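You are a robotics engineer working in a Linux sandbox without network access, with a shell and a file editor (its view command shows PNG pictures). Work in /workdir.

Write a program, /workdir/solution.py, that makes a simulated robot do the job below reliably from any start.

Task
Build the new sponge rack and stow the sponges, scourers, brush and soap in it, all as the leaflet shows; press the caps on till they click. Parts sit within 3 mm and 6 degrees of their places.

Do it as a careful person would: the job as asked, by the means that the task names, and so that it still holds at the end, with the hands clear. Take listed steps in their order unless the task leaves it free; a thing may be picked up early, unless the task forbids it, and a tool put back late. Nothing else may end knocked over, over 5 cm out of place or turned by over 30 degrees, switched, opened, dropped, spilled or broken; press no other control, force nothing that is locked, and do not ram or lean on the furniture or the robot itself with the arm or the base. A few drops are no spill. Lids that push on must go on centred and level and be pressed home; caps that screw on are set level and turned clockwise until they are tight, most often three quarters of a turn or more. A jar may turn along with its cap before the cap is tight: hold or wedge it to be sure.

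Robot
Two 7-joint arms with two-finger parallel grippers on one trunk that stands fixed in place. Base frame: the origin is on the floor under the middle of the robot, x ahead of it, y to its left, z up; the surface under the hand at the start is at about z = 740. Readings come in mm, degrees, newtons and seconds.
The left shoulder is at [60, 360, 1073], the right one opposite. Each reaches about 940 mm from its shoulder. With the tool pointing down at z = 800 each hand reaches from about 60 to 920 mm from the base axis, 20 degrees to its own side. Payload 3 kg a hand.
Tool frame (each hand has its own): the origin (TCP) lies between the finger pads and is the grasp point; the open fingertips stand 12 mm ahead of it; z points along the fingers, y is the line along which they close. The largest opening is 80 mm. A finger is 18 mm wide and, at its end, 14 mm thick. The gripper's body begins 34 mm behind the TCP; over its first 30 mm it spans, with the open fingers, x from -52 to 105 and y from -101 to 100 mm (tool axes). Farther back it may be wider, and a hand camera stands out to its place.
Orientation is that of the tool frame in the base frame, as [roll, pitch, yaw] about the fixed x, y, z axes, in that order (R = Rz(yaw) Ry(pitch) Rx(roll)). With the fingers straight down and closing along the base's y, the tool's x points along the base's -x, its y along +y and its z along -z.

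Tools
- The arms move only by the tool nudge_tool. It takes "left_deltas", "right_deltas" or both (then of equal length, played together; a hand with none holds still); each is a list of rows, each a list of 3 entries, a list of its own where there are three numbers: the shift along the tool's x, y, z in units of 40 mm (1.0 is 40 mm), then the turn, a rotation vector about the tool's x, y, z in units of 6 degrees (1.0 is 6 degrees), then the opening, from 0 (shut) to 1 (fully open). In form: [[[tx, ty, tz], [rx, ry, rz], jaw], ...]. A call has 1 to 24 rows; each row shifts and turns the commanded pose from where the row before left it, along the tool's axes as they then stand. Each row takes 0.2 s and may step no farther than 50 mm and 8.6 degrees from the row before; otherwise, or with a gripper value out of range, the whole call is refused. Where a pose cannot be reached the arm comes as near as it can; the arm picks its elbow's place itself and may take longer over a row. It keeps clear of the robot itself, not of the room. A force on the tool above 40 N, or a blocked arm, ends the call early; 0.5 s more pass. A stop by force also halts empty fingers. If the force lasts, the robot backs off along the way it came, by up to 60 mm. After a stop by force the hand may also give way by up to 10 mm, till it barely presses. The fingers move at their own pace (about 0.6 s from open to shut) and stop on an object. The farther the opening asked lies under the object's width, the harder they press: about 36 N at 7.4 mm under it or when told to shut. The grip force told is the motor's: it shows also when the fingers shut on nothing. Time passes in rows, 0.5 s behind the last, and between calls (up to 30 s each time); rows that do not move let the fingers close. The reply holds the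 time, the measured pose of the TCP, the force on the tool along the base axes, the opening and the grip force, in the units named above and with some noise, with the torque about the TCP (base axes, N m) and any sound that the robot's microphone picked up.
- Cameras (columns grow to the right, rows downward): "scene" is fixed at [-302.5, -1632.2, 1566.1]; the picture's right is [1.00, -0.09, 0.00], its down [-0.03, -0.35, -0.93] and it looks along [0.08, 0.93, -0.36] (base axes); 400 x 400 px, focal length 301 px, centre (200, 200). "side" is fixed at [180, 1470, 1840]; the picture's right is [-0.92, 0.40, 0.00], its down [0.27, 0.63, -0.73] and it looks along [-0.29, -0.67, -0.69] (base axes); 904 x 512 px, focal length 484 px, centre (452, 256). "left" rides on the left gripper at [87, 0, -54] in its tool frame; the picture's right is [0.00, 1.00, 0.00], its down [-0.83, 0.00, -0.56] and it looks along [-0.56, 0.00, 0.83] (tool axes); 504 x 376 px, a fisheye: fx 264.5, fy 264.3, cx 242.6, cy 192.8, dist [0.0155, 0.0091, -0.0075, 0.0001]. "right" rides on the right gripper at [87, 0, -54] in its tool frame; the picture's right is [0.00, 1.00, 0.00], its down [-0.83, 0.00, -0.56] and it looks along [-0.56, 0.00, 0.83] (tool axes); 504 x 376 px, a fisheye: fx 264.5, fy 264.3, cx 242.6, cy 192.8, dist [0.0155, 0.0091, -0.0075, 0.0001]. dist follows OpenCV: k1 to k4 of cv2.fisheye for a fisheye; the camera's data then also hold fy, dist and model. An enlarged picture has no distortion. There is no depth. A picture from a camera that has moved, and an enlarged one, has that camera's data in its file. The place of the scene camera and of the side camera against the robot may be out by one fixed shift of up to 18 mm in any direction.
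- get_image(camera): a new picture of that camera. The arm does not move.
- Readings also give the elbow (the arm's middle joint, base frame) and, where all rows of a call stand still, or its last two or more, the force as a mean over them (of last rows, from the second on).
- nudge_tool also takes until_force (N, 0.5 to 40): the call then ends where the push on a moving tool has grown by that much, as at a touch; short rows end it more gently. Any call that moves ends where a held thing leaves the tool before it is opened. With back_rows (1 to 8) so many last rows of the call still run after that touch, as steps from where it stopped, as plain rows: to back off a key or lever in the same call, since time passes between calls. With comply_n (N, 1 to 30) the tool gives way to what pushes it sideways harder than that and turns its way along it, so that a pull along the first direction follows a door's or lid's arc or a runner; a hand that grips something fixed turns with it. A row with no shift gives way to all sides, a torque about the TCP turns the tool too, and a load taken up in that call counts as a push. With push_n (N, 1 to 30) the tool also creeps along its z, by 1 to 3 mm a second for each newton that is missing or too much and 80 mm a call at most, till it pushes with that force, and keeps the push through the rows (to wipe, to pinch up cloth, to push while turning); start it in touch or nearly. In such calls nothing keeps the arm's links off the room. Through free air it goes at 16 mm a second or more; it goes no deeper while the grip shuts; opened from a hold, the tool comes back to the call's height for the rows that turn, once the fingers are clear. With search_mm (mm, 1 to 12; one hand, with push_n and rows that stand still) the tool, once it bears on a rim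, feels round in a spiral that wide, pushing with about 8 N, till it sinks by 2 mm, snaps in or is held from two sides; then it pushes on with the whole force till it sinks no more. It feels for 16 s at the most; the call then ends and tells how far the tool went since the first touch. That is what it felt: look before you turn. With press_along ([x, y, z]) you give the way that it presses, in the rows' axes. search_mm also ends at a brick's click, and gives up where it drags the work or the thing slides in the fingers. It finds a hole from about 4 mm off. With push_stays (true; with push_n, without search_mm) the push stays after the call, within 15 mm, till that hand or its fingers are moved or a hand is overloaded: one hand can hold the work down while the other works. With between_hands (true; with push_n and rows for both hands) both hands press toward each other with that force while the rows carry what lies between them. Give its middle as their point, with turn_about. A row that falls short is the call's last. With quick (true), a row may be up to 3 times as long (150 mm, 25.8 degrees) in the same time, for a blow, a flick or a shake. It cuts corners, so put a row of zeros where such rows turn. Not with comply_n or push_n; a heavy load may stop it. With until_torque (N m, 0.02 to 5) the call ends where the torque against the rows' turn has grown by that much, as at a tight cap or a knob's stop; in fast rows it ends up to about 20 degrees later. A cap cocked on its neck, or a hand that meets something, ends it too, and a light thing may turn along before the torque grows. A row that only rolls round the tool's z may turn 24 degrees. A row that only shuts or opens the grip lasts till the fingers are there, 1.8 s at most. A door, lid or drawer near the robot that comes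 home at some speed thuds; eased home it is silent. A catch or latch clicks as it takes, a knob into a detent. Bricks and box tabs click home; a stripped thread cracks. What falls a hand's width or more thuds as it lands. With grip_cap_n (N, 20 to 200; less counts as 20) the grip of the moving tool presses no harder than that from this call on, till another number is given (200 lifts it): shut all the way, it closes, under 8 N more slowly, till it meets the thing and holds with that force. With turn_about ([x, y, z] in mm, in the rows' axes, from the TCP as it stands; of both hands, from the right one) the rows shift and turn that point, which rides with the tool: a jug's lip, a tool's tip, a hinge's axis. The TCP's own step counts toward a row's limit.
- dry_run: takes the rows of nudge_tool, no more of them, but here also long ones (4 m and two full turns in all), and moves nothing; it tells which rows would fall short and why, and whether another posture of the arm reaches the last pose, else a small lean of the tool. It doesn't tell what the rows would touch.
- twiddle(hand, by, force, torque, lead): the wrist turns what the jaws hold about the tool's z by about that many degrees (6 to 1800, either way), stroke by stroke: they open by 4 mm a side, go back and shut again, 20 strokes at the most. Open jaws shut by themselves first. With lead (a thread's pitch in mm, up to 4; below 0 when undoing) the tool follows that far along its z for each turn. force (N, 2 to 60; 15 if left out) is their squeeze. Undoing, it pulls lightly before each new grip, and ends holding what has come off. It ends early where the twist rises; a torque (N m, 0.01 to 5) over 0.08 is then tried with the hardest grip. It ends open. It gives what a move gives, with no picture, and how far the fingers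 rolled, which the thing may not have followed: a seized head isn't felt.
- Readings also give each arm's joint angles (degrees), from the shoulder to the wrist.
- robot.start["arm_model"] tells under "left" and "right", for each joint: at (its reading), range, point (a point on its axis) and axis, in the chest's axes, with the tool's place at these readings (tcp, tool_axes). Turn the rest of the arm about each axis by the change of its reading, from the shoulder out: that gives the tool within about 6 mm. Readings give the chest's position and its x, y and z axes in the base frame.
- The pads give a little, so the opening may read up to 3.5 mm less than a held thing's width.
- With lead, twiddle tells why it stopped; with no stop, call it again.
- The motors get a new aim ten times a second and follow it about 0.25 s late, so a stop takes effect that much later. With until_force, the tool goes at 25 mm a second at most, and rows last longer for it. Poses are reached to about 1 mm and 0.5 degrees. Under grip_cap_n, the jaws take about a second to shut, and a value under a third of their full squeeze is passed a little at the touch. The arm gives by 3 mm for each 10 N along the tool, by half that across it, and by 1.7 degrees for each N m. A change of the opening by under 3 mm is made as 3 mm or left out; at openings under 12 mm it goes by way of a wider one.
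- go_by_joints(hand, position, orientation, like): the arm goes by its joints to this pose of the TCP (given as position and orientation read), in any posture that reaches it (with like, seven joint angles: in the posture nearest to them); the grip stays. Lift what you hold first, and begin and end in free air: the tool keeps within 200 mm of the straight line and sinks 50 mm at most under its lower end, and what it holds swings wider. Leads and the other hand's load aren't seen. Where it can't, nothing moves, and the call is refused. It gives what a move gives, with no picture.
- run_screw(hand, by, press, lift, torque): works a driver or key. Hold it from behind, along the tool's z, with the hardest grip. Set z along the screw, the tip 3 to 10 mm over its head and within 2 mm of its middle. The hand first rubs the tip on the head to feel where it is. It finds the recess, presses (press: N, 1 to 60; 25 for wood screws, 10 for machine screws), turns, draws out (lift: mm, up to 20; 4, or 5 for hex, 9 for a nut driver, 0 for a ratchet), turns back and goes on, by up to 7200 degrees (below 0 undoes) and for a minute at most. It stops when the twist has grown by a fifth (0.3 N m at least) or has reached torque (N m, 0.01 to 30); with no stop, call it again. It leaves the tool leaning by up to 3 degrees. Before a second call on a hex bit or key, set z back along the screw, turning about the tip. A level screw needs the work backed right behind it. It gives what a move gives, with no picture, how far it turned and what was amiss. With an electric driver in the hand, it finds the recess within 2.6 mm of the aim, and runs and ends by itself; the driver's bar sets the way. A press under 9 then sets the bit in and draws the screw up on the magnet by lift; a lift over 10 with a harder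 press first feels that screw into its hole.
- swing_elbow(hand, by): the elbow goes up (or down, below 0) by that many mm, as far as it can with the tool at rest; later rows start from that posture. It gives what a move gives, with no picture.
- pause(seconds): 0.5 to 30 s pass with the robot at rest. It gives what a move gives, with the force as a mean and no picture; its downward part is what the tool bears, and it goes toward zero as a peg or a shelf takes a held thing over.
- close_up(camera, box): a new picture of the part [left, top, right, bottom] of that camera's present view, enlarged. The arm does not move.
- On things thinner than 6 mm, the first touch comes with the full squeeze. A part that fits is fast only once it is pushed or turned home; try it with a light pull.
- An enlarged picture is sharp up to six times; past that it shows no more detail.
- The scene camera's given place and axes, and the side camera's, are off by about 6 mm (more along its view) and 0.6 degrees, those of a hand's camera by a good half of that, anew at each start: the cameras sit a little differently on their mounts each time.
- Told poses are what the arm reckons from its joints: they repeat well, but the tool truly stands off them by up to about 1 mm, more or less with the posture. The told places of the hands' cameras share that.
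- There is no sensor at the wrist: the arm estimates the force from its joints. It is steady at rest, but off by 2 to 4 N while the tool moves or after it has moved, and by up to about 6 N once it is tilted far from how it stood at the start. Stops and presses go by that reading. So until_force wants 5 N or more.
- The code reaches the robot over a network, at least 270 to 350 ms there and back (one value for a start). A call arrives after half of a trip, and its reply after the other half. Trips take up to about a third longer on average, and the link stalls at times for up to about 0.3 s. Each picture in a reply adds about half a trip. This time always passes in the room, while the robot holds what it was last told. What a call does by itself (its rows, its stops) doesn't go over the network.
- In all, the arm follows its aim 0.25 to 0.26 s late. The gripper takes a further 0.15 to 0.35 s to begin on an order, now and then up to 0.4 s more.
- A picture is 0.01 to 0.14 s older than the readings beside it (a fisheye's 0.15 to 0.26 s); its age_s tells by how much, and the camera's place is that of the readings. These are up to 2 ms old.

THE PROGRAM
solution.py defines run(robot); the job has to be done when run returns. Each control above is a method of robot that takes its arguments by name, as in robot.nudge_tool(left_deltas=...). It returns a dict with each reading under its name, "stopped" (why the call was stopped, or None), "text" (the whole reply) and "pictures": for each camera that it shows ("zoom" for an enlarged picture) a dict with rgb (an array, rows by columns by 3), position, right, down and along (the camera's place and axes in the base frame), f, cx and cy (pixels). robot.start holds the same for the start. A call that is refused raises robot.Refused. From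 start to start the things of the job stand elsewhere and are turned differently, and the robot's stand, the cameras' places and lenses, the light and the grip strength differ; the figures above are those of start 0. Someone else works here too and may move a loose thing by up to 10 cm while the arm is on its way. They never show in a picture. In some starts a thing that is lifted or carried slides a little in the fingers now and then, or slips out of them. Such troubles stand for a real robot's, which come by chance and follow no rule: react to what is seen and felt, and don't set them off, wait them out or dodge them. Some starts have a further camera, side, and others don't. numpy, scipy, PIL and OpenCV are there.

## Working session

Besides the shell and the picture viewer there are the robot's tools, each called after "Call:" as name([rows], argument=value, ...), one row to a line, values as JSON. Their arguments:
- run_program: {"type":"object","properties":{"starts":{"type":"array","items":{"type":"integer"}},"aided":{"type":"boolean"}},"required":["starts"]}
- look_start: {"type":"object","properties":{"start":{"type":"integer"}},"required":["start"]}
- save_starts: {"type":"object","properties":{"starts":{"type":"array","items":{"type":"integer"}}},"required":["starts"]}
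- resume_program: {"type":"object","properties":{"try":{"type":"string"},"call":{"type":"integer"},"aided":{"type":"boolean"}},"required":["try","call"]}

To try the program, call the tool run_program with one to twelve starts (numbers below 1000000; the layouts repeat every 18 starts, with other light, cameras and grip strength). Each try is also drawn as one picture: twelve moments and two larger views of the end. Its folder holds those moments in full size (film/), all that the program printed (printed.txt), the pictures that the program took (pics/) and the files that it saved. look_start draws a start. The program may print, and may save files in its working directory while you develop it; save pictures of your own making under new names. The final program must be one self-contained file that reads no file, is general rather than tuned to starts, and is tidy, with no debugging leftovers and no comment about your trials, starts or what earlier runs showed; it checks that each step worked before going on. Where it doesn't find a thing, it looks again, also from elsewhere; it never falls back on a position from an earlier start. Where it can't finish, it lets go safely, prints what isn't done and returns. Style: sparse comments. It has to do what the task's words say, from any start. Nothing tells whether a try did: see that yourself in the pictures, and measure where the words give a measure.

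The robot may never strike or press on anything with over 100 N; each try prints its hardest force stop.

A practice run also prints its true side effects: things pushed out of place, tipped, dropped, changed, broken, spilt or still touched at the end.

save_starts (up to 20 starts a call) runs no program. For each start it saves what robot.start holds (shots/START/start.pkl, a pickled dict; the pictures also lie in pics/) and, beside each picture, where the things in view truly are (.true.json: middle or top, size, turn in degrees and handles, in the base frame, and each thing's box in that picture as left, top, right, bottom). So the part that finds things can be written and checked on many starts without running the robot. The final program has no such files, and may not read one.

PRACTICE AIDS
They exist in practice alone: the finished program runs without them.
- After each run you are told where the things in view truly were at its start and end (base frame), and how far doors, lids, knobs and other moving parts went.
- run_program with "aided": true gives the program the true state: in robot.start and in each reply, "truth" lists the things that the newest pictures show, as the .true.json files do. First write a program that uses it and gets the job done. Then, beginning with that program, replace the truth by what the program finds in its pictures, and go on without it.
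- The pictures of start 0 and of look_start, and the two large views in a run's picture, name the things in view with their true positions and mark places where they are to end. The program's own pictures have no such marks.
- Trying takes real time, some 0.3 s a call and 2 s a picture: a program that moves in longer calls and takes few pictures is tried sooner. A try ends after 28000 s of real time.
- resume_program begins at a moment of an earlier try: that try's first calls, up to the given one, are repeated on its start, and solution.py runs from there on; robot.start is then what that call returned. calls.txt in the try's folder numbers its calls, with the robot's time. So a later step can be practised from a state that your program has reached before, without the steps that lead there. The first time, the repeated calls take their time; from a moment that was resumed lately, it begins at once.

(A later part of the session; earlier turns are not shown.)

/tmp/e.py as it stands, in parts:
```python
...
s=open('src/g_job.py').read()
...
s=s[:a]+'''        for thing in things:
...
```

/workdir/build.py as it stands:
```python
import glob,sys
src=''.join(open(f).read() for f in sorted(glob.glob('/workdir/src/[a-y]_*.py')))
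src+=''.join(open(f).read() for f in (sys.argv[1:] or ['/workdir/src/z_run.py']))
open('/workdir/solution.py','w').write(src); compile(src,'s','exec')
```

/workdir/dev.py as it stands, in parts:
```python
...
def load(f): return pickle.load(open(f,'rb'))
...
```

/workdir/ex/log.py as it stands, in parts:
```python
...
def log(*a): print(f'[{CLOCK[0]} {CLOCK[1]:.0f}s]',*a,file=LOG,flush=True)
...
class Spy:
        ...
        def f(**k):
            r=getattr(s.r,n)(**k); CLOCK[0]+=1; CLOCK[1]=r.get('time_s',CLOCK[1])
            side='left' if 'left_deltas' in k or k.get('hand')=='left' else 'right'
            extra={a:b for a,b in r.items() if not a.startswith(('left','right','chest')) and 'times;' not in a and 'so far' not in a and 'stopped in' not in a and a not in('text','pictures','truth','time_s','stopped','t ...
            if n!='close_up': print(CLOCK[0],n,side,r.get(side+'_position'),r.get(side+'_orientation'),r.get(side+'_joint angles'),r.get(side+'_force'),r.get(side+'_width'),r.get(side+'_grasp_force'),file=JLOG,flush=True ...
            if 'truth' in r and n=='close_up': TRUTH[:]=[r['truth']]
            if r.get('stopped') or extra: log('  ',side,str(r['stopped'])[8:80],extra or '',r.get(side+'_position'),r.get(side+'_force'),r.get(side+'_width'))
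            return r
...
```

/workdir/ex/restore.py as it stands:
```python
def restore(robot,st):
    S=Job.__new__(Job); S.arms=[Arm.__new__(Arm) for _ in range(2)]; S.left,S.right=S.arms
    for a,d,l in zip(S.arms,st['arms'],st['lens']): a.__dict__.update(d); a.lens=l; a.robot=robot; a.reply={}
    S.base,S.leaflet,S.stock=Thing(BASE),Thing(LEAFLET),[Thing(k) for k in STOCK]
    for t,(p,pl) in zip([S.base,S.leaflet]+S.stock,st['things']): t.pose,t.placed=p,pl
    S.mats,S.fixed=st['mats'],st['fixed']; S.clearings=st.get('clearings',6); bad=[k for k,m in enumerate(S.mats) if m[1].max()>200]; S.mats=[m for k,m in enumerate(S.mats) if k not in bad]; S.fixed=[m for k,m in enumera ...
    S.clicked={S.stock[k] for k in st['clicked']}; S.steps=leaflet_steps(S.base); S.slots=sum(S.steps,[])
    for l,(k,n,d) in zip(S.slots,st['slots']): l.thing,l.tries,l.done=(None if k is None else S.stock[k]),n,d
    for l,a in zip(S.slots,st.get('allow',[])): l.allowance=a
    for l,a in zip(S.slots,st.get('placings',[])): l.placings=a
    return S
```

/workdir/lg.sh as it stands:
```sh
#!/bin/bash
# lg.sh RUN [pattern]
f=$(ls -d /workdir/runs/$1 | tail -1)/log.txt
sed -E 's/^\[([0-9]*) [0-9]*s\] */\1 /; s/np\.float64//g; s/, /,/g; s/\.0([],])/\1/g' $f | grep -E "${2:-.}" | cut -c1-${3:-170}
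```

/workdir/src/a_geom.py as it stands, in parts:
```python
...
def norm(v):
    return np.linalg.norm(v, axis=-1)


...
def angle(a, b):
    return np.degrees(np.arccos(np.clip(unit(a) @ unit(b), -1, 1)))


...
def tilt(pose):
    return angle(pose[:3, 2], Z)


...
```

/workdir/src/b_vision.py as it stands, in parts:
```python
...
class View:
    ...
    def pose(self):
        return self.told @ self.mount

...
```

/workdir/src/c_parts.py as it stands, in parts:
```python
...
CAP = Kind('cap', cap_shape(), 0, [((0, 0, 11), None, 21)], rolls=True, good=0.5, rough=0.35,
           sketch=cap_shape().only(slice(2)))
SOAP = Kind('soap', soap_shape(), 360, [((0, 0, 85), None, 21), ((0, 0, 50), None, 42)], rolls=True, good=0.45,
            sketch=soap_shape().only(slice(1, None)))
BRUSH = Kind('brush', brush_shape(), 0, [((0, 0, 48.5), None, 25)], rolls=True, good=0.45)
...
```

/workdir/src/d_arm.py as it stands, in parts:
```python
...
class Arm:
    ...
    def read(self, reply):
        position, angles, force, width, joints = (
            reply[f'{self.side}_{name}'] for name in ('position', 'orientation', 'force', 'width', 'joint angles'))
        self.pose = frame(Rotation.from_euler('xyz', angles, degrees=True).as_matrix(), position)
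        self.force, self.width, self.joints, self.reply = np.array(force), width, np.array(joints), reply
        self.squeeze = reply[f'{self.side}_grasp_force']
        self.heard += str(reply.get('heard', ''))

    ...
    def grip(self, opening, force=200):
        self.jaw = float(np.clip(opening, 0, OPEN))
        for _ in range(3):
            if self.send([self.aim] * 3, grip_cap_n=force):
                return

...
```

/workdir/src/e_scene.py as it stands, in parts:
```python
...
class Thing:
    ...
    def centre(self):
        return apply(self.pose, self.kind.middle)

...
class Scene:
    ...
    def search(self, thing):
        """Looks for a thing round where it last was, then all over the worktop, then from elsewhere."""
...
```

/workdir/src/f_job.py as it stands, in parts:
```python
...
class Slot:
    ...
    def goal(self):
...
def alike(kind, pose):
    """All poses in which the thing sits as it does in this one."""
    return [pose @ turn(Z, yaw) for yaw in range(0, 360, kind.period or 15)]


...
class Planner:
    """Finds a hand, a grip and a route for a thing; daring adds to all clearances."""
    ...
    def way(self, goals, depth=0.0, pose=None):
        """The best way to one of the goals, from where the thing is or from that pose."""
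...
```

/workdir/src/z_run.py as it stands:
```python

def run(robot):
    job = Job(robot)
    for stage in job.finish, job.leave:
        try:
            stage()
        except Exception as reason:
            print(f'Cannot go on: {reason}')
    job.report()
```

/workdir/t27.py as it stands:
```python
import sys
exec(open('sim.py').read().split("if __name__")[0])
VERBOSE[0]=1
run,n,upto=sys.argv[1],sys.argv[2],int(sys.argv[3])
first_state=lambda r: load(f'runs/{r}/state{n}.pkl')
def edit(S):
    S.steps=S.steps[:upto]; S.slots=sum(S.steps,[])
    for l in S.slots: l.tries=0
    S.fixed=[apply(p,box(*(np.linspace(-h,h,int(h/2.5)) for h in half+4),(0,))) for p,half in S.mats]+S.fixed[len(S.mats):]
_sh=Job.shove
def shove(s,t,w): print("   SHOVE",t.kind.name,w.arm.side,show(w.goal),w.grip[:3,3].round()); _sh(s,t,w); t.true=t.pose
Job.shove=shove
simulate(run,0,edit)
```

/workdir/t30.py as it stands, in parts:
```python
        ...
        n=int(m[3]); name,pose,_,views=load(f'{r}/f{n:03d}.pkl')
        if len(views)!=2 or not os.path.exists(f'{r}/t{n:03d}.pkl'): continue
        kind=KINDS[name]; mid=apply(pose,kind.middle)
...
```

```bash
cd /workdir && ls runs/024_start43 | grep -vE '^(f|t)[0-9]|^state'; grep -rhi "hardest" runs/02*/*.txt | head; grep -H "limit at 40" runs/0[12]*/log.txt | sed -E 's/runs.//; s/.log.txt//; s/in row//; s/\(.*hand\): the force on the tool passed its limit//' | cut -c1-150 | head -20
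```

```text
calls.txt
film
film.png
joints.txt
log.txt
pics
printed.txt
solution.py
survey.pkl
019_start11:[286 628s]    left  3  at 40 N (th  [380.2, 189.5, 766.4] [1.9, -1.7, 2.1] 2.3
019_start12:[212 537s]    left  2  at 40 N (th  [373.2, 300.2, 767.7] [-0.2, -0.9, 1.2] 2.5
021_start8:[210 533s]    left  1  at 40 N (th  [372.8, 200.8, 767.6] [-0.6, -0.1, -1.3] 2.6
021_start8:[610 1415s]    left  9  at 40 N (th  [310.6, -83.6, 816.2] [-0.3, 1.9, 0.3] 80.0
021_start8:[610 1415s] TROUBLE in pick the left arm was stopped: stopped  9  at 40 N (the readings are from after the stop); the commanded pose is now
022_start15:[406 986s]    left  3  at 40 N (th  [620.6, 115.4, 769.3] [-1.3, 1.4, 1.5] 2.4
022_start22:[754 1764s]    right  12  at 40 N (  [316.1, -88.3, 755.5] [-0.1, -0.4, 1.1] 24.9
022_start8:[284 718s]    left  1  at 40 N (th  [564.3, 203.2, 766.0] [-0.1, -0.5, 0.0] 9.3
023_start8:[230 533s]    left  2  at 40 N (th  [565.6, 199.3, 764.2] [-1.3, 0.5, 0.9] 8.6
024_start43:[826 1909s]    left  1  at 40 N (th  [445.6, 242.6, 827.8] [0.0, -0.2, 0.9] 15.7
024_start46:[232 669s]    right  1  at 40 N (t  [268.1, 227.8, 766.7] [-1.2, -1.3, -0.8] 2.8
```

```bash
cd /workdir && cat ex/inj.py ex/e5.py; df -h . | tail -1; timeout 500 python -u t27.py 024_start40 971 3 2>&1 | tail -8 | cut -c1-200; python build.py ex/log.py ex/inj.py src/z_run.py ex/e5.py
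```

```text
import zlib
_job_init=Job.__init__; INJ={}
def _init(s,robot):
    _job_init(s,robot); rng=INJ['rng']=np.random.default_rng(zlib.crc32(str(robot.start['left_position']).encode())); INJ['job']=s
    pool=[SHORT_POST,TALL_POST,SHORT_POST,TALL_POST,SPONGE_BASKET,BRUSH_BASKET,PAN]
    INJ['todo']=[pool[rng.integers(len(pool))],[YELLOW,RED,GREEN,BLUE][rng.integers(4)],[CAP,BRUSH,SOAP,SCOURER][rng.integers(4)]]
    log('INJECT plan',[k.name for k in INJ['todo']])
Job.__init__=_init
_go=Arm.go
def go(s,*poses,**k):
    h=INJ['job'].hold
    if h and h.thing.kind in INJ['todo'] and len(poses)>3:
        INJ['todo'].remove(h.thing.kind)
        n=int(len(poses)*INJ['rng'].uniform(0,.6))
        if n: _go(s,*poses[:n],**k)
        jaw=s.jaw; log('INJECT drop',h.thing.kind.name,show(s.pose@inverse(h.way.grip)))
        s.grip(h.way.width+10); s.grip(jaw,20)
        raise Trouble('injected drop')
    return _go(s,*poses,**k)
Arm.go=go
_run=run
def run(robot): _run(Spy(robot)); log('END cpu %.0f'%time.process_time(),'MB',__import__('resource').getrusage(0).ru_maxrss//1024)
/dev/vda        252G  7.7G   74G  10% /
024_start40 ok {'look': 2, 'call': 4, 'unw': 0} 1s
```

```bash
cd /workdir && cat t27.py; cat > t34.py <<'E'
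from dev import *
exec(open('ex/restore.py').read())
import re
for r in sorted(glob.glob('runs/02[234]*')):
    if not os.path.exists(r+'/log.txt'): continue
    ns=[int(re.match(r'\[(\d+)',l)[1]) for l in open(r+'/log.txt') if '== advance cap 0' in l]
    if not ns: continue
    S=restore(None,load(f'{r}/state{ns[0]}.pkl')); slot=[s for s in S.slots if s.kind is CAP][0]; out=[]
    for t in S.stock:
        if t.kind in (CAP,SOAP,BRUSH) and t.pose is not None and tilt(t.pose)>35 and not t.placed:
            slot=[s for s in S.slots if s.kind is t.kind][0]
            w=Planner(S,t,S.active).way(alike(t.kind,slot.goal),slot.depth)
            out.append(t.kind.name+(' none' if not w else ' z%.1f slant %.0f->%.0f r%.1f a%.1f'%(t.centre[2],angle((t.pose@w.grip)[:3,2],-Z),angle((w.goal@w.grip)[:3,2],-Z),norm(w.grip[:2,3]),w.grip[2,3])))
    if out: print(r[5:],out,flush=True)
E
python t34.py
```

```text
import sys
exec(open('sim.py').read().split("if __name__")[0])
VERBOSE[0]=1
run,n,upto=sys.argv[1],sys.argv[2],int(sys.argv[3])
first_state=lambda r: load(f'runs/{r}/state{n}.pkl')
def edit(S):
    S.steps=S.steps[:upto]; S.slots=sum(S.steps,[])
    for l in S.slots: l.tries=0
    S.fixed=[apply(p,box(*(np.linspace(-h,h,int(h/2.5)) for h in half+4),(0,))) for p,half in S.mats]+S.fixed[len(S.mats):]
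_sh=Job.shove
def shove(s,t,w): print("   SHOVE",t.kind.name,w.arm.side,show(w.goal),w.grip[:3,3].round()); _sh(s,t,w); t.true=t.pose
Job.shove=shove
simulate(run,0,edit)
022_start13 ['cap z749.2 slant 15->75 r4.9 a11.8', 'cap none']
022_start14 ['cap z749.8 slant 45->45 r5.8 a13.1']
022_start22 ['cap z750.3 slant 15->75 r7.9 a11.8']
022_start8 ['cap none']
023_start15 ['cap z761.1 slant 45->45 r8.8 a13.2']
023_start34 ['soap none', 'cap z749.8 slant 15->75 r4.9 a11.8']
023_start8 ['cap z760.6 slant 45->45 r8.8 a13.1']
024_start36 ['cap z750.0 slant 0->90 r3.0 a11.0']
024_start38 ['cap z749.9 slant 0->90 r6.0 a11.0']
024_start40 ['cap z749.1 slant 15->75 r7.9 a11.8']
024_start45 ['cap z761.0 slant 45->45 r8.8 a13.1']
```

Call:
run_program(starts=[37,40,48,41,42,44,47,49], aided=true)

```text
start 37: the program ran to its end; ended at 3145 s after 1446 calls; force stops 0; side effects: none; picture: runs/025_start37/film.png
truly, at the start (base frame, mm): rack base middle [525.0, 100.0, 753.0], turned -90.0 degrees; drip pan middle [331.0, 99.0, 758.0], turned -90.0 degrees; sponge basket middle [446.0, 371.0, 765.0], turned 7.0 degrees; brush basket middle [422.0, 541.0, 765.0], turned 169.0 degrees; short post middle [405.0, 143.0, 786.0], turned -90.0 degrees; tall post middle [406.0, 203.0, 804.0], turned -90.0 degrees; short post middle [405.0, 53.0, 786.0], turned -90.0 degrees; tall post middle [405.0, -7.0, 804.0], turned -90.0 degrees; yellow dish sponge middle [400.0, -150.0, 764.0], turned -87.0 degrees; green dish sponge middle [490.0, -270.0, 764.0], turned -92.0 degrees; red dish sponge middle [410.0, -316.0, 762.0], turned -101.0 degrees; blue dish sponge middle [490.0, -150.0, 761.0], turned -93.0 degrees; soap dispenser middle [639.0, -189.0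, 791.0], turned 172.0 degrees; pot brush middle [276.0, -269.0, 773.0], turned -90.0 degrees; wire scourer middle [607.0, -122.0, 767.0], turned -176.0 degrees; wire scourer middle [674.0, -278.0, 757.0], turned -97.0 degrees
truly, at the end (base frame, mm): rack base middle [525.0, 100.0, 753.0], turned -90.0 degrees; drip pan middle [525.0, 99.0, 755.0], turned -90.0 degrees; sponge basket middle [525.0, 100.0, 786.0], turned 90.0 degrees; brush basket middle [525.0, 100.0, 884.0], turned 90.0 degrees; short post middle [525.0, 234.0, 783.0], turned -90.0 degrees; tall post middle [525.0, 234.0, 855.0], turned -90.0 degrees; short post middle [525.0, -34.0, 783.0], turned -90.0 degrees; tall post middle [525.0, -34.0, 855.0], turned -94.0 degrees; yellow dish sponge middle [526.0, 158.0, 788.0], turned -89.0 degrees; green dish sponge middle [525.0, 158.0, 816.0], turned -90.0 degrees; red dish sponge middle [526.0, 43.0, 786.0], turned -90.0 degrees; blue dish sponge middle [525.0, 43.0, 809.0], turned -90.0 degrees; soap dispenser middle [526.0, 186.0, 923.0], turned -90.0 degrees; pot brush middle [525.0, 128.0, 900.0], turned -124.0 degrees; wire scourer middle [525.0, 70.0, 889.0], turned 179.0 degrees; wire scourer middle [525.0, 12.0, 889.0], turned -42.0 degrees
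the left arm stands badly for carrying the drip pan; trying again
injected drop; trying again
injected drop; trying again
injected drop; trying again
The rack is built and filled.

start 40: the program ran to its end; ended at 1633 s after 680 calls; force stops 0; side effects: none; picture: runs/025_start40/film.png
truly, at the start (base frame, mm): rack base middle [573.0, 90.0, 753.0], turned -89.0 degrees; drip pan middle [352.0, 171.0, 758.0], turned -80.0 degrees; sponge basket middle [495.0, 354.0, 765.0], turned 3.0 degrees; brush basket middle [513.0, 541.0, 765.0], turned -1.0 degrees; short post middle [457.0, 154.0, 786.0], turned -87.0 degrees; tall post middle [454.0, 214.0, 804.0], turned -87.0 degrees; short post middle [462.0, 64.0, 786.0], turned -87.0 degrees; tall post middle [466.0, 4.0, 804.0], turned -87.0 degrees; yellow dish sponge middle [450.0, -150.0, 764.0], turned -87.0 degrees; green dish sponge middle [560.0, -307.0, 764.0], turned -27.0 degrees; red dish sponge middle [450.0, -270.0, 762.0], turned -88.0 degrees; blue dish sponge middle [669.0, -351.0, 759.0], turned -78.0 degrees; soap dispenser middle [618.0, -210.0, 801.0], turned 156.0 degrees; pot brush middle [368.0, -197.0, 778.0], turned 89.0 degrees; wire scourer middle [627.0, -125.0, 767.0], turned -90.0 degrees; wire scourer middle [718.0, -208.0, 757.0], turned -20.0 degrees
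truly, at the end (base frame, mm): rack base middle [573.0, 90.0, 753.0], turned -89.0 degrees; drip pan middle [573.0, 90.0, 755.0], turned 91.0 degrees; sponge basket middle [573.0, 90.0, 786.0], turned 91.0 degrees; brush basket middle [513.0, 541.0, 765.0], turned -1.0 degrees; short post middle [570.0, 224.0, 783.0], turned -76.0 degrees; tall post middle [454.0, 214.0, 804.0], turned -87.0 degrees; short post middle [575.0, -44.0, 783.0], turned -84.0 degrees; tall post middle [466.0, 4.0, 804.0], turned -87.0 degrees; yellow dish sponge middle [481.0, -51.0, 776.0], turned -82.0 degrees; green dish sponge middle [560.0, -307.0, 764.0], turned -27.0 degrees; red dish sponge middle [450.0, -270.0, 762.0], turned -88.0 degrees; blue dish sponge middle [669.0, -351.0, 759.0], turned -78.0 degrees; soap dispenser middle [618.0, -210.0, 801.0], turned 156.0 degrees; pot brush middle [368.0, -197.0, 778.0], turned 89.0 degrees; wire scourer middle [627.0, -125.0, 767.0], turned -90.0 degrees; wire scourer middle [718.0, -208.0, 757.0], turned -20.0 degrees
injected drop; trying again
injected drop; trying again
no hand can bring the yellow sponge to its place; trying again
no hand can bring the yellow sponge to its place; trying again
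no hand can bring the yellow sponge to its place; trying again
no hand can bring the yellow sponge to its place; trying again
no hand can bring the yellow sponge to its place; trying again
no hand can bring the yellow sponge to its place; trying again
no hand can bring the yellow sponge to its place; trying again
no hand can bring the yellow sponge to its place; trying again
no hand can bring the yellow sponge to its place; trying again
no hand can bring the yellow sponge to its place; trying again
no hand can bring the yellow sponge to its place; trying again
Cannot go on: the yellow sponge will not go into its place
Not done: the yellow sponge is not in the rack; the red sponge is not in the rack; the green sponge is not in the rack; the blue sponge is not in the rack; the tall post is not in the rack; the tall post is not in the rack; the brush basket is not in the rack; the cap is not in the rack; the cap is not in the rack; the scourer is not in the rack; the scourer is not in the rack; the brush is not in the rack; the soap is not in the rack

start 48: the program ran to its end; ended at 7876 s after 4617 calls; force stops 0; side effects: none; picture: runs/025_start48/film.png
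truly, at the start (base frame, mm): rack base middle [506.0, 303.0, 753.0], turned -90.0 degrees; drip pan middle [332.0, 300.0, 758.0], turned -90.0 degrees; sponge basket middle [439.0, 553.0, 765.0], turned -6.0 degrees; brush basket middle [421.0, 718.0, 765.0], turned 173.0 degrees; short post middle [406.0, 345.0, 786.0], turned -90.0 degrees; tall post middle [406.0, 405.0, 804.0], turned -90.0 degrees; short post middle [406.0, 255.0, 786.0], turned -90.0 degrees; tall post middle [406.0, 195.0, 804.0], turned -90.0 degrees; yellow dish sponge middle [315.0, -116.0, 764.0], turned -178.0 degrees; green dish sponge middle [490.0, -70.0, 764.0], turned -92.0 degrees; red dish sponge middle [400.0, -70.0, 762.0], turned -88.0 degrees; blue dish sponge middle [490.0, 50.0, 761.0], turned -93.0 degrees; soap dispenser middle [595.0, 100.0, 801.0], turned 16.0 degrees; pot brush middle [277.0, -30.0, 773.0], turned 121.0 degrees; wire scourer middle [658.0, 2.0, 757.0], turned 48.0 degrees; wire scourer middle [635.0, -89.0, 761.0], turned -121.0 degrees
truly, at the end (base frame, mm): rack base middle [506.0, 303.0, 753.0], turned -90.0 degrees; drip pan middle [506.0, 303.0, 755.0], turned -89.0 degrees; sponge basket middle [522.0, 302.0, 787.0], turned -96.0 degrees; brush basket middle [591.0, 295.0, 849.0], turned 101.0 degrees; short post middle [535.0, 436.0, 783.0], turned -101.0 degrees; tall post middle [558.0, 427.0, 853.0], turned -96.0 degrees; short post middle [508.0, 169.0, 783.0], turned -93.0 degrees; tall post middle [602.0, 170.0, 792.0], turned -89.0 degrees; yellow dish sponge middle [527.0, 357.0, 789.0], turned -95.0 degrees; green dish sponge middle [532.0, 356.0, 817.0], turned -95.0 degrees; red dish sponge middle [515.0, 250.0, 787.0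], turned -94.0 degrees; blue dish sponge middle [504.0, 240.0, 813.0], turned -95.0 degrees; soap dispenser middle [595.0, 100.0, 801.0], turned 16.0 degrees; pot brush middle [276.0, -30.0, 773.0], turned 121.0 degrees; wire scourer middle [658.0, 2.0, 757.0], turned 48.0 degrees; wire scourer middle [630.0, 211.0, 824.0], turned 172.0 degrees
the fingers do not get down to the drip pan; trying again
the fingers do not get down to the drip pan; trying again
injected drop; trying again
injected drop; trying again
the green sponge is no longer where it was; trying again
injected drop; trying again
the scourer does not go down into its place; trying again
the scourer is not to be found; trying again
the scourer is not to be found; trying again
the scourer is not to be found; trying again
the scourer is not to be found; trying again
the scourer is not to be found; trying again
the scourer is not to be found; trying again
the scourer is not to be found; trying again
the scourer is not to be found; trying again
the scourer is not to be found; trying again
the scourer is not to be found; trying again
Cannot go on: the scourer will not go into its place
Not done: the scourer is not in the rack; the scourer is not in the rack; the brush is not in the rack; the soap is not in the rack

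start 41: the program ran to its end; ended at 2702 s after 1226 calls; force stops 0; side effects: none; picture: runs/025_start41/film.png
truly, at the start (base frame, mm): rack base middle [558.0, 146.0, 753.0], turned -91.0 degrees; drip pan middle [382.0, 150.0, 758.0], turned -90.0 degrees; sponge basket middle [486.0, 400.0, 765.0], turned 3.0 degrees; brush basket middle [521.0, 589.0, 765.0], turned 38.0 degrees; short post middle [456.0, 195.0, 786.0], turned -90.0 degrees; tall post middle [456.0, 255.0, 804.0], turned -90.0 degrees; short post middle [456.0, 105.0, 786.0], turned -90.0 degrees; tall post middle [456.0, 45.0, 804.0], turned -90.0 degrees; yellow dish sponge middle [450.0, -100.0, 764.0], turned -87.0 degrees; green dish sponge middle [545.0, -253.0, 764.0], turned 102.0 degrees; red dish sponge middle [440.0, -312.0, 759.0], turned 83.0 degrees; blue dish sponge middle [544.0, -117.0, 761.0], turned -58.0 degrees; soap dispenser middle [627.0, -250.0, 801.0], turned -90.0 degrees; pot brush middle [440.0, -221.0, 778.0], turned 45.0 degrees; wire scourer middle [657.0, -57.0, 767.0], turned 97.0 degrees; wire scourer middle [720.0, -169.0, 757.0], turned 146.0 degrees
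truly, at the end (base frame, mm): rack base middle [558.0, 146.0, 753.0], turned -91.0 degrees; drip pan middle [558.0, 145.0, 755.0], turned 89.0 degrees; sponge basket middle [559.0, 147.0, 786.0], turned 89.0 degrees; brush basket middle [559.0, 147.0, 884.0], turned 89.0 degrees; short post middle [561.0, 281.0, 783.0], turned -90.0 degrees; tall post middle [561.0, 280.0, 855.0], turned -91.0 degrees; short post middle [556.0, 13.0, 783.0], turned -82.0 degrees; tall post middle [556.0, 13.0, 855.0], turned -92.0 degrees; yellow dish sponge middle [562.0, 204.0, 788.0], turned -90.0 degrees; green dish sponge middle [560.0, 206.0, 816.0], turned 89.0 degrees; red dish sponge middle [559.0, 89.0, 786.0], turned 89.0 degrees; blue dish sponge middle [558.0, 88.0, 809.0], turned -91.0 degrees; soap dispenser middle [562.0, 233.0, 923.0], turned -91.0 degrees; pot brush middle [561.0, 176.0, 900.0], turned -93.0 degrees; wire scourer middle [560.0, 118.0, 889.0], turned 172.0 degrees; wire scourer middle [558.0, 59.0, 889.0], turned 147.0 degrees
the fingers do not get down to the sponge basket; trying again
injected drop; trying again
injected drop; trying again
injected drop; trying again
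The rack is built and filled.

start 42: the program ran to its end; ended at 2817 s after 1378 calls; force stops 3, the hardest at 49 N; side effects: none; picture: runs/025_start42/film.png
truly, at the start (base frame, mm): rack base middle [523.0, 110.0, 753.0], turned -89.0 degrees; drip pan middle [327.0, 67.0, 758.0], turned -92.0 degrees; sponge basket middle [445.0, 355.0, 765.0], turned 3.0 degrees; brush basket middle [502.0, 543.0, 765.0], turned -28.0 degrees; short post middle [402.0, 154.0, 786.0], turned -87.0 degrees; tall post middle [399.0, 214.0, 804.0], turned -87.0 degrees; short post middle [406.0, 64.0, 786.0], turned -87.0 degrees; tall post middle [408.0, 5.0, 804.0], turned -87.0 degrees; yellow dish sponge middle [400.0, -150.0, 764.0], turned -87.0 degrees; green dish sponge middle [484.0, -323.0, 764.0], turned -115.0 degrees; red dish sponge middle [400.0, -270.0, 762.0], turned -88.0 degrees; blue dish sponge middle [490.0, -150.0, 761.0], turned -93.0 degrees; soap dispenser middle [668.0, -168.0, 791.0], turned 49.0 degrees; pot brush middle [271.0, -306.0, 772.0], turned 170.0 degrees; wire scourer middle [584.0, -156.0, 767.0], turned -54.0 degrees; wire scourer middle [663.0, -259.0, 757.0], turned -38.0 degrees
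truly, at the end (base frame, mm): rack base middle [505.0, 71.0, 753.0], turned -86.0 degrees; drip pan middle [504.0, 71.0, 758.0], turned 94.0 degrees; sponge basket middle [497.0, 291.0, 765.0], turned 2.0 degrees; brush basket middle [502.0, 543.0, 765.0], turned -27.0 degrees; short post middle [399.0, 128.0, 766.0], turned 7.0 degrees; tall post middle [399.0, 214.0, 804.0], turned -87.0 degrees; short post middle [396.0, 66.0, 788.0], turned -83.0 degrees; tall post middle [408.0, 5.0, 804.0], turned -87.0 degrees; yellow dish sponge middle [400.0, -152.0, 764.0], turned -87.0 degrees; green dish sponge middle [484.0, -325.0, 764.0], turned -116.0 degrees; red dish sponge middle [400.0, -272.0, 762.0], turned -88.0 degrees; blue dish sponge middle [490.0, -152.0, 761.0], turned -93.0 degrees; soap dispenser middle [668.0, -168.0, 791.0], turned 49.0 degrees; pot brush middle [270.0, -307.0, 772.0], turned 168.0 degrees; wire scourer middle [584.0, -158.0, 767.0], turned -54.0 degrees; wire scourer middle [663.0, -259.0, 757.0], turned -38.0 degrees
the left arm was stopped: stopped in row 4 (left hand): the held thing left the tool; the commanded pose is now the measured one; trying again
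the drip pan does not go down into its place; trying again
the drip pan does not go down into its place; trying again
the drip pan does not go down into its place; trying again
the left arm was stopped: stopped in row 12 (left hand): the force on the tool passed its limit at 46 N (the readings are from after the stop); the commanded pose is now the measured one; trying again
the drip pan is not between the fingers; trying again
the drip pan does not go down into its place; trying again
the drip pan does not go down into its place; trying again
the drip pan is not between the fingers; trying again
the drip pan is not between the fingers; trying again
the drip pan does not go down into its place; trying again
Cannot go on: the drip pan will not go into its place
Not done: the drip pan is not in the rack; the short post is not in the rack; the short post is not in the rack; the sponge basket is not in the rack; the yellow sponge is not in the rack; the red sponge is not in the rack; the green sponge is not in the rack; the blue sponge is not in the rack; the tall post is not in the rack; the tall post is not in the rack; the brush basket is not in the rack; the cap is not in the rack; the cap is not in the rack; the scourer is not in the rack; the scourer is not in the rack; the brush is not in the rack; the soap is not in the rack

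start 44: the program ran to its end; ended at 2617 s after 1194 calls; force stops 0; side effects: none; picture: runs/025_start44/film.png
truly, at the start (base frame, mm): rack base middle [525.0, 200.0, 753.0], turned -90.0 degrees; drip pan middle [332.0, 200.0, 758.0], turned -90.0 degrees; sponge basket middle [460.0, 443.0, 765.0], turned 1.0 degrees; brush basket middle [475.0, 640.0, 764.0], turned 157.0 degrees; short post middle [406.0, 245.0, 786.0], turned -90.0 degrees; tall post middle [406.0, 305.0, 804.0], turned -90.0 degrees; short post middle [406.0, 155.0, 786.0], turned -90.0 degrees; tall post middle [406.0, 95.0, 804.0], turned -90.0 degrees; yellow dish sponge middle [400.0, -50.0, 764.0], turned -87.0 degrees; green dish sponge middle [490.0, -170.0, 764.0], turned -92.0 degrees; red dish sponge middle [413.0, -261.0, 759.0], turned -94.0 degrees; blue dish sponge middle [490.0, -50.0, 761.0], turned -93.0 degrees; soap dispenser middle [658.0, -60.0, 791.0], turned 111.0 degrees; pot brush middle [419.0, -139.0, 778.0], turned -128.0 degrees; wire scourer middle [663.0, -178.0, 757.0], turned -21.0 degrees; wire scourer middle [577.0, -110.0, 767.0], turned -90.0 degrees
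truly, at the end (base frame, mm): rack base middle [525.0, 200.0, 753.0], turned -90.0 degrees; drip pan middle [525.0, 201.0, 755.0], turned 90.0 degrees; sponge basket middle [525.0, 200.0, 786.0], turned 90.0 degrees; brush basket middle [526.0, 200.0, 884.0], turned 90.0 degrees; short post middle [525.0, 334.0, 783.0], turned -93.0 degrees; tall post middle [525.0, 334.0, 855.0], turned -92.0 degrees; short post middle [525.0, 66.0, 783.0], turned -87.0 degrees; tall post middle [526.0, 66.0, 855.0], turned -91.0 degrees; yellow dish sponge middle [525.0, 257.0, 788.0], turned -90.0 degrees; green dish sponge middle [525.0, 257.0, 816.0], turned -90.0 degrees; red dish sponge middle [524.0, 141.0, 786.0], turned -90.0 degrees; blue dish sponge middle [524.0, 141.0, 809.0], turned -90.0 degrees; soap dispenser middle [527.0, 286.0, 923.0], turned -90.0 degrees; pot brush middle [525.0, 228.0, 900.0], turned -127.0 degrees; wire scourer middle [526.0, 114.0, 889.0], turned 0.0 degrees; wire scourer middle [526.0, 171.0, 889.0], turned -45.0 degrees
injected drop; trying again
the right arm was stopped: stopped in row 13 (right hand): the held thing left the tool; the commanded pose is now the measured one; trying again
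injected drop; trying again
injected drop; trying again
The rack is built and filled.

start 47: the program ran to its end; ended at 1933 s after 731 calls; force stops 0; side effects: none; picture: runs/025_start47/film.png
truly, at the start (base frame, mm): rack base middle [619.0, 209.0, 753.0], turned -85.0 degrees; drip pan middle [422.0, 210.0, 758.0], turned -92.0 degrees; sponge basket middle [540.0, 451.0, 765.0], turned 2.0 degrees; brush basket middle [473.0, 570.0, 765.0], turned -2.0 degrees; short post middle [497.0, 253.0, 786.0], turned -92.0 degrees; tall post middle [499.0, 313.0, 804.0], turned -92.0 degrees; short post middle [495.0, 163.0, 786.0], turned -92.0 degrees; tall post middle [493.0, 103.0, 804.0], turned -92.0 degrees; yellow dish sponge middle [677.0, -206.0, 764.0], turned -81.0 degrees; green dish sponge middle [590.0, -170.0, 764.0], turned -92.0 degrees; red dish sponge middle [500.0, -170.0, 762.0], turned -88.0 degrees; blue dish sponge middle [590.0, -50.0, 761.0], turned -93.0 degrees; soap dispenser middle [775.0, -122.0, 791.0], turned 77.0 degrees; pot brush middle [417.0, -266.0, 772.0], turned -174.0 degrees; wire scourer middle [677.0, -25.0, 767.0], turned -90.0 degrees; wire scourer middle [677.0, -110.0, 767.0], turned -90.0 degrees
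truly, at the end (base frame, mm): rack base middle [619.0, 209.0, 753.0], turned -85.0 degrees; drip pan middle [619.0, 208.0, 755.0], turned 95.0 degrees; sponge basket middle [619.0, 209.0, 786.0], turned -85.0 degrees; brush basket middle [473.0, 570.0, 765.0], turned -2.0 degrees; short post middle [607.0, 342.0, 783.0], turned -83.0 degrees; tall post middle [499.0, 313.0, 804.0], turned -92.0 degrees; short post middle [631.0, 75.0, 783.0], turned -86.0 degrees; tall post middle [493.0, 103.0, 804.0], turned -92.0 degrees; yellow dish sponge middle [684.0, 51.0, 763.0], turned -83.0 degrees; green dish sponge middle [590.0, -170.0, 764.0], turned -92.0 degrees; red dish sponge middle [500.0, -170.0, 762.0], turned -88.0 degrees; blue dish sponge middle [590.0, -50.0, 761.0], turned -93.0 degrees; soap dispenser middle [775.0, -122.0, 791.0], turned 77.0 degrees; pot brush middle [417.0, -266.0, 772.0], turned -174.0 degrees; wire scourer middle [677.0, -25.0, 767.0], turned -90.0 degrees; wire scourer middle [677.0, -110.0, 767.0], turned -90.0 degrees
injected drop; trying again
no hand can bring the yellow sponge to its place; trying again
no hand can bring the yellow sponge to its place; trying again
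no hand can bring the yellow sponge to its place; trying again
no hand can bring the yellow sponge to its place; trying again
no hand can bring the yellow sponge to its place; trying again
no hand can bring the yellow sponge to its place; trying again
no hand can bring the yellow sponge to its place; trying again
no hand can bring the yellow sponge to its place; trying again
no hand can bring the yellow sponge to its place; trying again
no hand can bring the yellow sponge to its place; trying again
no hand can bring the yellow sponge to its place; trying again
Cannot go on: the yellow sponge will not go into its place
Not done: the yellow sponge is not in the rack; the red sponge is not in the rack; the green sponge is not in the rack; the blue sponge is not in the rack; the tall post is not in the rack; the tall post is not in the rack; the brush basket is not in the rack; the cap is not in the rack; the cap is not in the rack; the scourer is not in the rack; the scourer is not in the rack; the brush is not in the rack; the soap is not in the rack

start 49: the program ran to its end; ended at 3503 s after 1574 calls; force stops 0; side effects: none; picture: runs/025_start49/film.png
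truly, at the start (base frame, mm): rack base middle [630.0, 113.0, 753.0], turned -89.0 degrees; drip pan middle [433.0, 109.0, 758.0], turned -92.0 degrees; sponge basket middle [570.0, 347.0, 765.0], turned 0.0 degrees; brush basket middle [596.0, 538.0, 765.0], turned 35.0 degrees; short post middle [508.0, 152.0, 786.0], turned -92.0 degrees; tall post middle [510.0, 212.0, 804.0], turned -92.0 degrees; short post middle [505.0, 62.0, 786.0], turned -92.0 degrees; tall post middle [503.0, 2.0, 804.0], turned -92.0 degrees; yellow dish sponge middle [475.0, -172.0, 764.0], turned 159.0 degrees; green dish sponge middle [590.0, -270.0, 764.0], turned -92.0 degrees; red dish sponge middle [435.0, -274.0, 762.0], turned -174.0 degrees; blue dish sponge middle [590.0, -150.0, 761.0], turned -93.0 degrees; soap dispenser middle [743.0, -153.0, 791.0], turned 120.0 degrees; pot brush middle [376.0, -202.0, 773.0], turned 150.0 degrees; wire scourer middle [672.0, -226.0, 767.0], turned -94.0 degrees; wire scourer middle [750.0, -300.0, 757.0], turned 147.0 degrees
truly, at the end (base frame, mm): rack base middle [630.0, 113.0, 753.0], turned -89.0 degrees; drip pan middle [631.0, 113.0, 755.0], turned -89.0 degrees; sponge basket middle [630.0, 113.0, 786.0], turned -89.0 degrees; brush basket middle [629.0, 113.0, 884.0], turned 91.0 degrees; short post middle [627.0, 247.0, 783.0], turned -90.0 degrees; tall post middle [627.0, 247.0, 855.0], turned -91.0 degrees; short post middle [632.0, -21.0, 783.0], turned -91.0 degrees; tall post middle [632.0, -22.0, 855.0], turned -87.0 degrees; yellow dish sponge middle [629.0, 170.0, 788.0], turned 92.0 degrees; green dish sponge middle [628.0, 171.0, 816.0], turned -89.0 degrees; red dish sponge middle [631.0, 54.0, 786.0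], turned -89.0 degrees; blue dish sponge middle [631.0, 55.0, 809.0], turned -89.0 degrees; soap dispenser middle [628.0, 199.0, 923.0], turned -90.0 degrees; pot brush middle [629.0, 141.0, 900.0], turned -166.0 degrees; wire scourer middle [630.0, 84.0, 889.0], turned -28.0 degrees; wire scourer middle [632.0, 25.0, 889.0], turned 62.0 degrees
the left arm stands badly for carrying the drip pan; trying again
injected drop; trying again
injected drop; trying again
injected drop; trying again
no clear way for the right arm; trying again
The rack is built and filled.
```

```bash
cd /workdir; ./lg.sh 025_start48 . 160 | awk '$1>=270 && $1<=520' | grep -vE "== adv|TRUE|rearr| fit |make_room" | head -70
```

```text
271 refine drip pan [331.9,300.3,748.9,90,0] 0.94 [-0.6,-0.2,-1.2] f100
271 plan drip pan right  slant 0->0 yaw 90->-270 grip [0,41,20] open 22 8 goal [505.9,303.5,745.4,90,0] 1.9s
277 refine drip pan [330.9,299.5,749.5,90.1,0] 0.80 [-1,-0.8,0.7] f101
277 refine drip pan [331.7,299.8,749.2,90,0] 0.89 [0.8,0.3,-0.3] f102
285 picked width 2.4 30.0
286 grip drip pan [0.57] best 0.57 [-0.3,-0.5,-0.8] [-0.1,0.2,-0.7] f104
288 grip SLID drip pan [0.47] best 0.47 [-0.3,-1.1,-0.8] [-2.4,0.2,-0.8] f105
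291 right in row 3 (right hand): the force on the tool changed by as much as was a  [465.3,302.9,768.8] [0.1,0.3,-0.9] 2.4
291 release [ 0.1  0.3 -0.9] width 2.4 thing [505.9,303.2,749.1,90,0.4]
299 refine drip pan [505.5,303.8,745.1,90.7,0] 0.80 [-0.5,0.6,-4] f106
299 SITS drip pan [-0.4,0.2] 0.4 0.6
311 plan short post left  slant 0->0 yaw 47->45 grip [0,-0,42] open 36 22 goal [505.9,437.5,745.4,0,0] 0.3s
316 refine base [506.2,303.7,738.6,-89.9,0] 0.42 [0.2,0.2,0.2] f113
320 refine short post [406.2,345.4,748.9,3.2,0] 0.62 [0.1,0.1,-0.5] f114
320 plan short post left  slant 0->0 yaw 48->45 grip [0,0,42] open 36 22 goal [506,437.7,745.6,0.1,0] 0.4s
324 refine short post [406,345.1,749.8,3.2,0] 0.79 [-0.2,-0.3,0.9] f127
324 refine short post [406.3,345.5,749.2,3.3,0] 0.68 [0.3,0.3,-0.6] f128
331 picked width 15.1 18.4
332 grip short post [0.62] best 0.62 [0,0,0] [-0,0,-0] f130
333 INJECT drop short post [424.8,356.8,829.7,2.8,0.3]
335 TROUBLE in advance injected drop
337 SEARCH short post
351 cand short post [[426.1,358.1,749.1,-0.3,0.9],[408.6,402.8,747.6,-0.8,10.7],[405.6,344.9,749.5,-0.8,8.1]] 1s
356 refine short post [425.8,356.7,749.6,-0.4,0] 0.74 [-0.4,-0.8,0.5] f131
361 plan short post left  slant 0->0 yaw -105->-105 grip [0,0,42] open 29 22 goal [506,437.7,745.6,0.1,0] 0.3s
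366 refine base [506.3,302.9,739.4,-89.9,0] 0.42 [0.1,-0.8,0.8] f150
371 refine short post [425.8,356.2,749.9,-0.3,0] 0.75 [0,-0.5,0.3] f151
371 plan short post left  slant 0->0 yaw -105->-105 grip [0,0,42] open 29 22 goal [506.1,436.9,746.4,0.1,0] 0.3s
377 refine short post [425.4,357,750.2,-0.3,0] 0.86 [-0.4,0.7,0.3] f164
377 refine short post [425.6,356.4,749.7,-0.2,0] 0.80 [0.2,-0.5,-0.5] f165
384 picked width 15.1 19.6
385 grip short post [0.8] best 0.80 [0.2,-0.1,-0.1] [0.1,0.2,-0] f167
387 grip short post [0.8] best 0.80 [-0,-0.1,-0.5] [-0.1,0,0] f168
390 left in row 12 (left hand): the force on the tool changed by as much as was a  [506.5,436.3,788.5] [-0.4,-0.3,1.2] 15.1
390 release [-0.4 -0.3  1.2] width 15.1 thing [506.5,436.4,746.8,0.1,0.3]
398 refine drip pan [505.9,304,746.4,90.6,0] 0.88 [0.4,0.2,1.4] f169
398 SITS drip pan [-0.3,1.1] 0.1 0.6
402 refine short post [505.9,436.9,746.4,-1,0] 0.72 [-0.6,0.4,-0.4] f170
402 SITS short post [-0.2,0.1] 0.0 0.0
406 plan short post left  slant 0->0 yaw -45->-45 grip [0,0,42] open 36 22 goal [506.4,168.9,746.4,0.1,0] 0.2s
412 refine base [506.3,303.3,739.4,-89.8,0] 0.45 [0,0.4,0] f179
417 refine short post [406.5,255,749.8,-0.2,0] 0.62 [0.4,-0.1,0.4] f180
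417 plan short post left  slant 0->0 yaw -45->-45 grip [0,0,42] open 29 22 goal [506.8,169.3,746.4,0.2,0] 0.2s
421 refine short post [405.4,255.2,750.4,-0.1,0] 0.70 [-1.1,0.2,0.6] f193
421 refine short post [406.3,254.9,749.8,0.4,0] 0.65 [0.8,-0.3,-0.7] f194
428 picked width 15.1 19.2
429 grip short post [0.62] best 0.62 [-0.1,-0.1,0.2] [0.2,-0.2,-0] f196
431 grip short post [0.67] best 0.67 [-0.1,-0.1,0.1] [0.2,-0.2,-0] f197
434 left in row 11 (left hand): the force on the tool changed by as much as was a  [506.3,168.7,787.9] [0.5,-0.9,1.4] 15.1
434 release [ 0.5 -0.9  1.4] width 15.1 thing [506.3,169,746.7,-0,0.3]
442 refine short post [506.1,169.4,746.4,0.1,0] 0.73 [-0,0.4,-0.3] f198
442 SITS short post [-0.7,0.1] 0.0 0.0
446 plan sponge basket left  slant 0->0 yaw 84->0 grip [0,0,26] open 22.4 8.4 goal [506,303.1,770.4,90,0] 0.1s
451 refine short post [505.5,436.4,747.7,-1.1,0] 0.78 [-0.4,-0.6,1.3] f205
456 refine short post [506.1,168.6,746.5,0.1,0] 0.78 [0.1,-0.8,0.1] f206
460 refine sponge basket [439.2,552.9,751.5,174.2,0] 0.68 [0.3,-0.7,0.5] f207
460 plan sponge basket left  slant 0->0 yaw 84->0 grip [-0,-0,26] open 22.4 8.4 goal [505.8,302.5,771,90.1,0] 0.1s
464 refine sponge basket [439.1,552,751.8,174.3,0] 0.73 [-0.1,-0.9,0.3] f208
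464 refine sponge basket [439.1,552.5,751.8,174.2,0] 0.70 [0,0.5,-0.1] f209
471 picked width 2.6 30.0
472 grip sponge basket [0.49] best 0.49 [0.2,0,0.8] [0.2,-0.3,0.2] f211
474 grip sponge basket [0.45] best 0.45 [0.2,-0,-0.1] [0.2,-0.1,0.1] f212
477 left in row 16 (left hand): the force on the tool changed by as much as was a  [506.6,302.5,797.5] [-0.7,0.6,1.6] 2.6
477 release [-0.7  0.6  1.6] width 2.6 thing [505.8,302.5,773.1,90,0.1]
486 refine sponge basket [506.7,303.1,772.3,89.9,0] 0.57 [0.9,0.6,-0.8] f213
486 SITS sponge basket [0.9,0.7] 1.3 0.3
490 plan yellow sponge left  slant 0->0 yaw 2->90 grip [0,0,25] open 66 59 goal [506.4,360.8,774.7,89.9,0] 1.1s
495 refine sponge basket [507,303.6,772.1,90,0] 0.59 [0.3,0.5,-0.3] f222
499 refine yellow sponge [315.5,-115.8,749.9,2,0] 0.83 [0.3,-0.1,1.2] f223
499 plan yellow sponge left  slant 0->0 yaw 2->90 grip [0,0,25] open 66 59 goal [506.4,361,774.5,90,0] 0.7s
```

```bash
cd /workdir && ./lg.sh 025_start48 'SITS|MISS|TROUB|INJECT|SEARCH|heard|PRESS|limit|release|SLID' 150 | awk '$1>=700 && $1<=1300' | head -50; cat > tm.py <<'E'
# truth moves over time
from dev import *
import re
r='runs/'+sys.argv[1]; last={}
C={int(m[2]):int(m[1]) for m in (re.match(r'\[(\d+) .* f(\d+)$',l) for l in open(r+'/log.txt')) if m}
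for n in sorted(C):
    if not os.path.exists(f'{r}/t{n:03d}.pkl'): continue
    T=load(f'{r}/t{n:03d}.pkl'); T=T['things'] if isinstance(T,dict) else T
    for t in T:
        if re.search(sys.argv[2],t['name']):
            key=(t['name'],*np.round(np.array(t['centre'])/1),t.get('tilt'))
            if not any(k[0]==key[0] and norm(np.subtract(k[1:4],key[1:4]))<2.5 for k in last):
                last[key]=1; print(C[n],'f%d'%n,t['name'],t['centre'],t.get('yaw'),t.get('tilt'))
E
python tm.py 025_start48 'basket|base' | tail -12
```

```text
709 TROUBLE in pick the green sponge is no longer where it was
719 SEARCH green sponge
761 release [1.7 0.6 2.9] width 34.9 thing [506.1,245.8,798,90.4,0.1]
769 SITS blue sponge [0.2,-0.1] 0.1 0.2
799 release [0.1 0.3 1.7] width 35.5 thing [506.7,360.3,802.1,90.1,0.4]
807 SITS green sponge [0.4,-1.1] 0.2 1.1
837 release [ 0.4 -0.7  5.9] width 15.1 thing [506.7,437,800.7,0.2,0.4]
848 SITS tall post [0.6,-0.2] 0.0 0.0
876 release [0.1 0.4 4.5] width 15.1 thing [506.3,169,799.9,0.4,0.1]
886 SITS tall post [-0.2,0.5] 0.1 0.0
927 release [2.2 0.  9.3] width 2.6 thing [505.1,303.4,871.4,89.9,0.2]
935 SITS brush basket [-0.5,0.7] 2.0 0.0
961 INJECT drop cap [468.3,240.1,1009.7,-103.6,52.8]
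962 left  {'heard': 'thud,thud'} [462.4,242.2,1018.8] [0.2,1.1,0.5] 31.1
963 TROUBLE in advance injected drop
964 SEARCH cap
1010 release [0.9 0.2 1.7] width 19.4 thing [424.6,89.6,761.3,179.8,90.1]
1020 SITS brush basket [0,-0.1] 2.3 0.0
1051 release [ 1.4 -0.5  3. ] width 21.2 thing [507.3,437,900.2,-104.8,0.1]
1059 SITS cap [-0.4,0.3] 2.3 0.0
1063 left in row 12 (left hand): the force on the tool changed by as much as was a {'heard': 'snap'} [506.8,436.8,932.2] [1.1,-0.3,3.1] 0.0
1066 PRESSED True
1100 release [0.7 0.1 1.8] width 21.2 thing [508.2,169.4,901,0.2,0.1]
1110 SITS cap [-0,-0.4] 2.4 0.0
1114 left in row 11 (left hand): the force on the tool changed by as much as was a {'heard': 'snap'} [506.6,169.3,932.2] [0.3,0.2,1.5] 0.0
1117 PRESSED True
1147 release [ 0.8 -0.7  2.6] width 34.9 thing [507.2,216.8,875.1,-30.3,0.3]
1155 MISS scourer [1.2,0.8] 4.3 0.0
1203 TROUBLE in advance the scourer does not go down into its place
1205 release [1.3 0.5 3.6] width 34.3 thing [505.7,218.6,879.1,-30.2,0.1]
1216 SEARCH scourer
1253 left  {'heard': 'pop'} [488.3,222.1,941] [0.9,4,-5.3] 37.1
1261 release [0.2 0.4 1.6] width 36.9 thing [505.5,216.6,872.1,-0.2,0.4]
1269 SEARCH scourer
920 f387 brush basket [421.0, 718.0, 811.0] 174.0 1
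923 f388 brush basket [508.0, 304.0, 939.0] 90.0 0
935 f389 brush basket [506.0, 303.0, 884.0] 90.0 0
1255 f465 sponge basket [507.0, 301.0, 794.0] -90.0 4
1255 f465 brush basket [517.0, 301.0, 917.0] 90.0 10
1258 f466 sponge basket [516.0, 301.0, 796.0] -94.0 6
1258 f466 brush basket [533.0, 298.0, 911.0] 90.0 6
1269 f467 sponge basket [525.0, 301.0, 787.0] -98.0 9
1269 f467 brush basket [563.0, 289.0, 854.0] 88.0 24
1840 f497 brush basket [566.0, 289.0, 853.0] 88.0 26
4337 f636 sponge basket [522.0, 302.0, 787.0] -96.0 10
4337 f636 brush basket [589.0, 294.0, 850.0] 101.0 25
```

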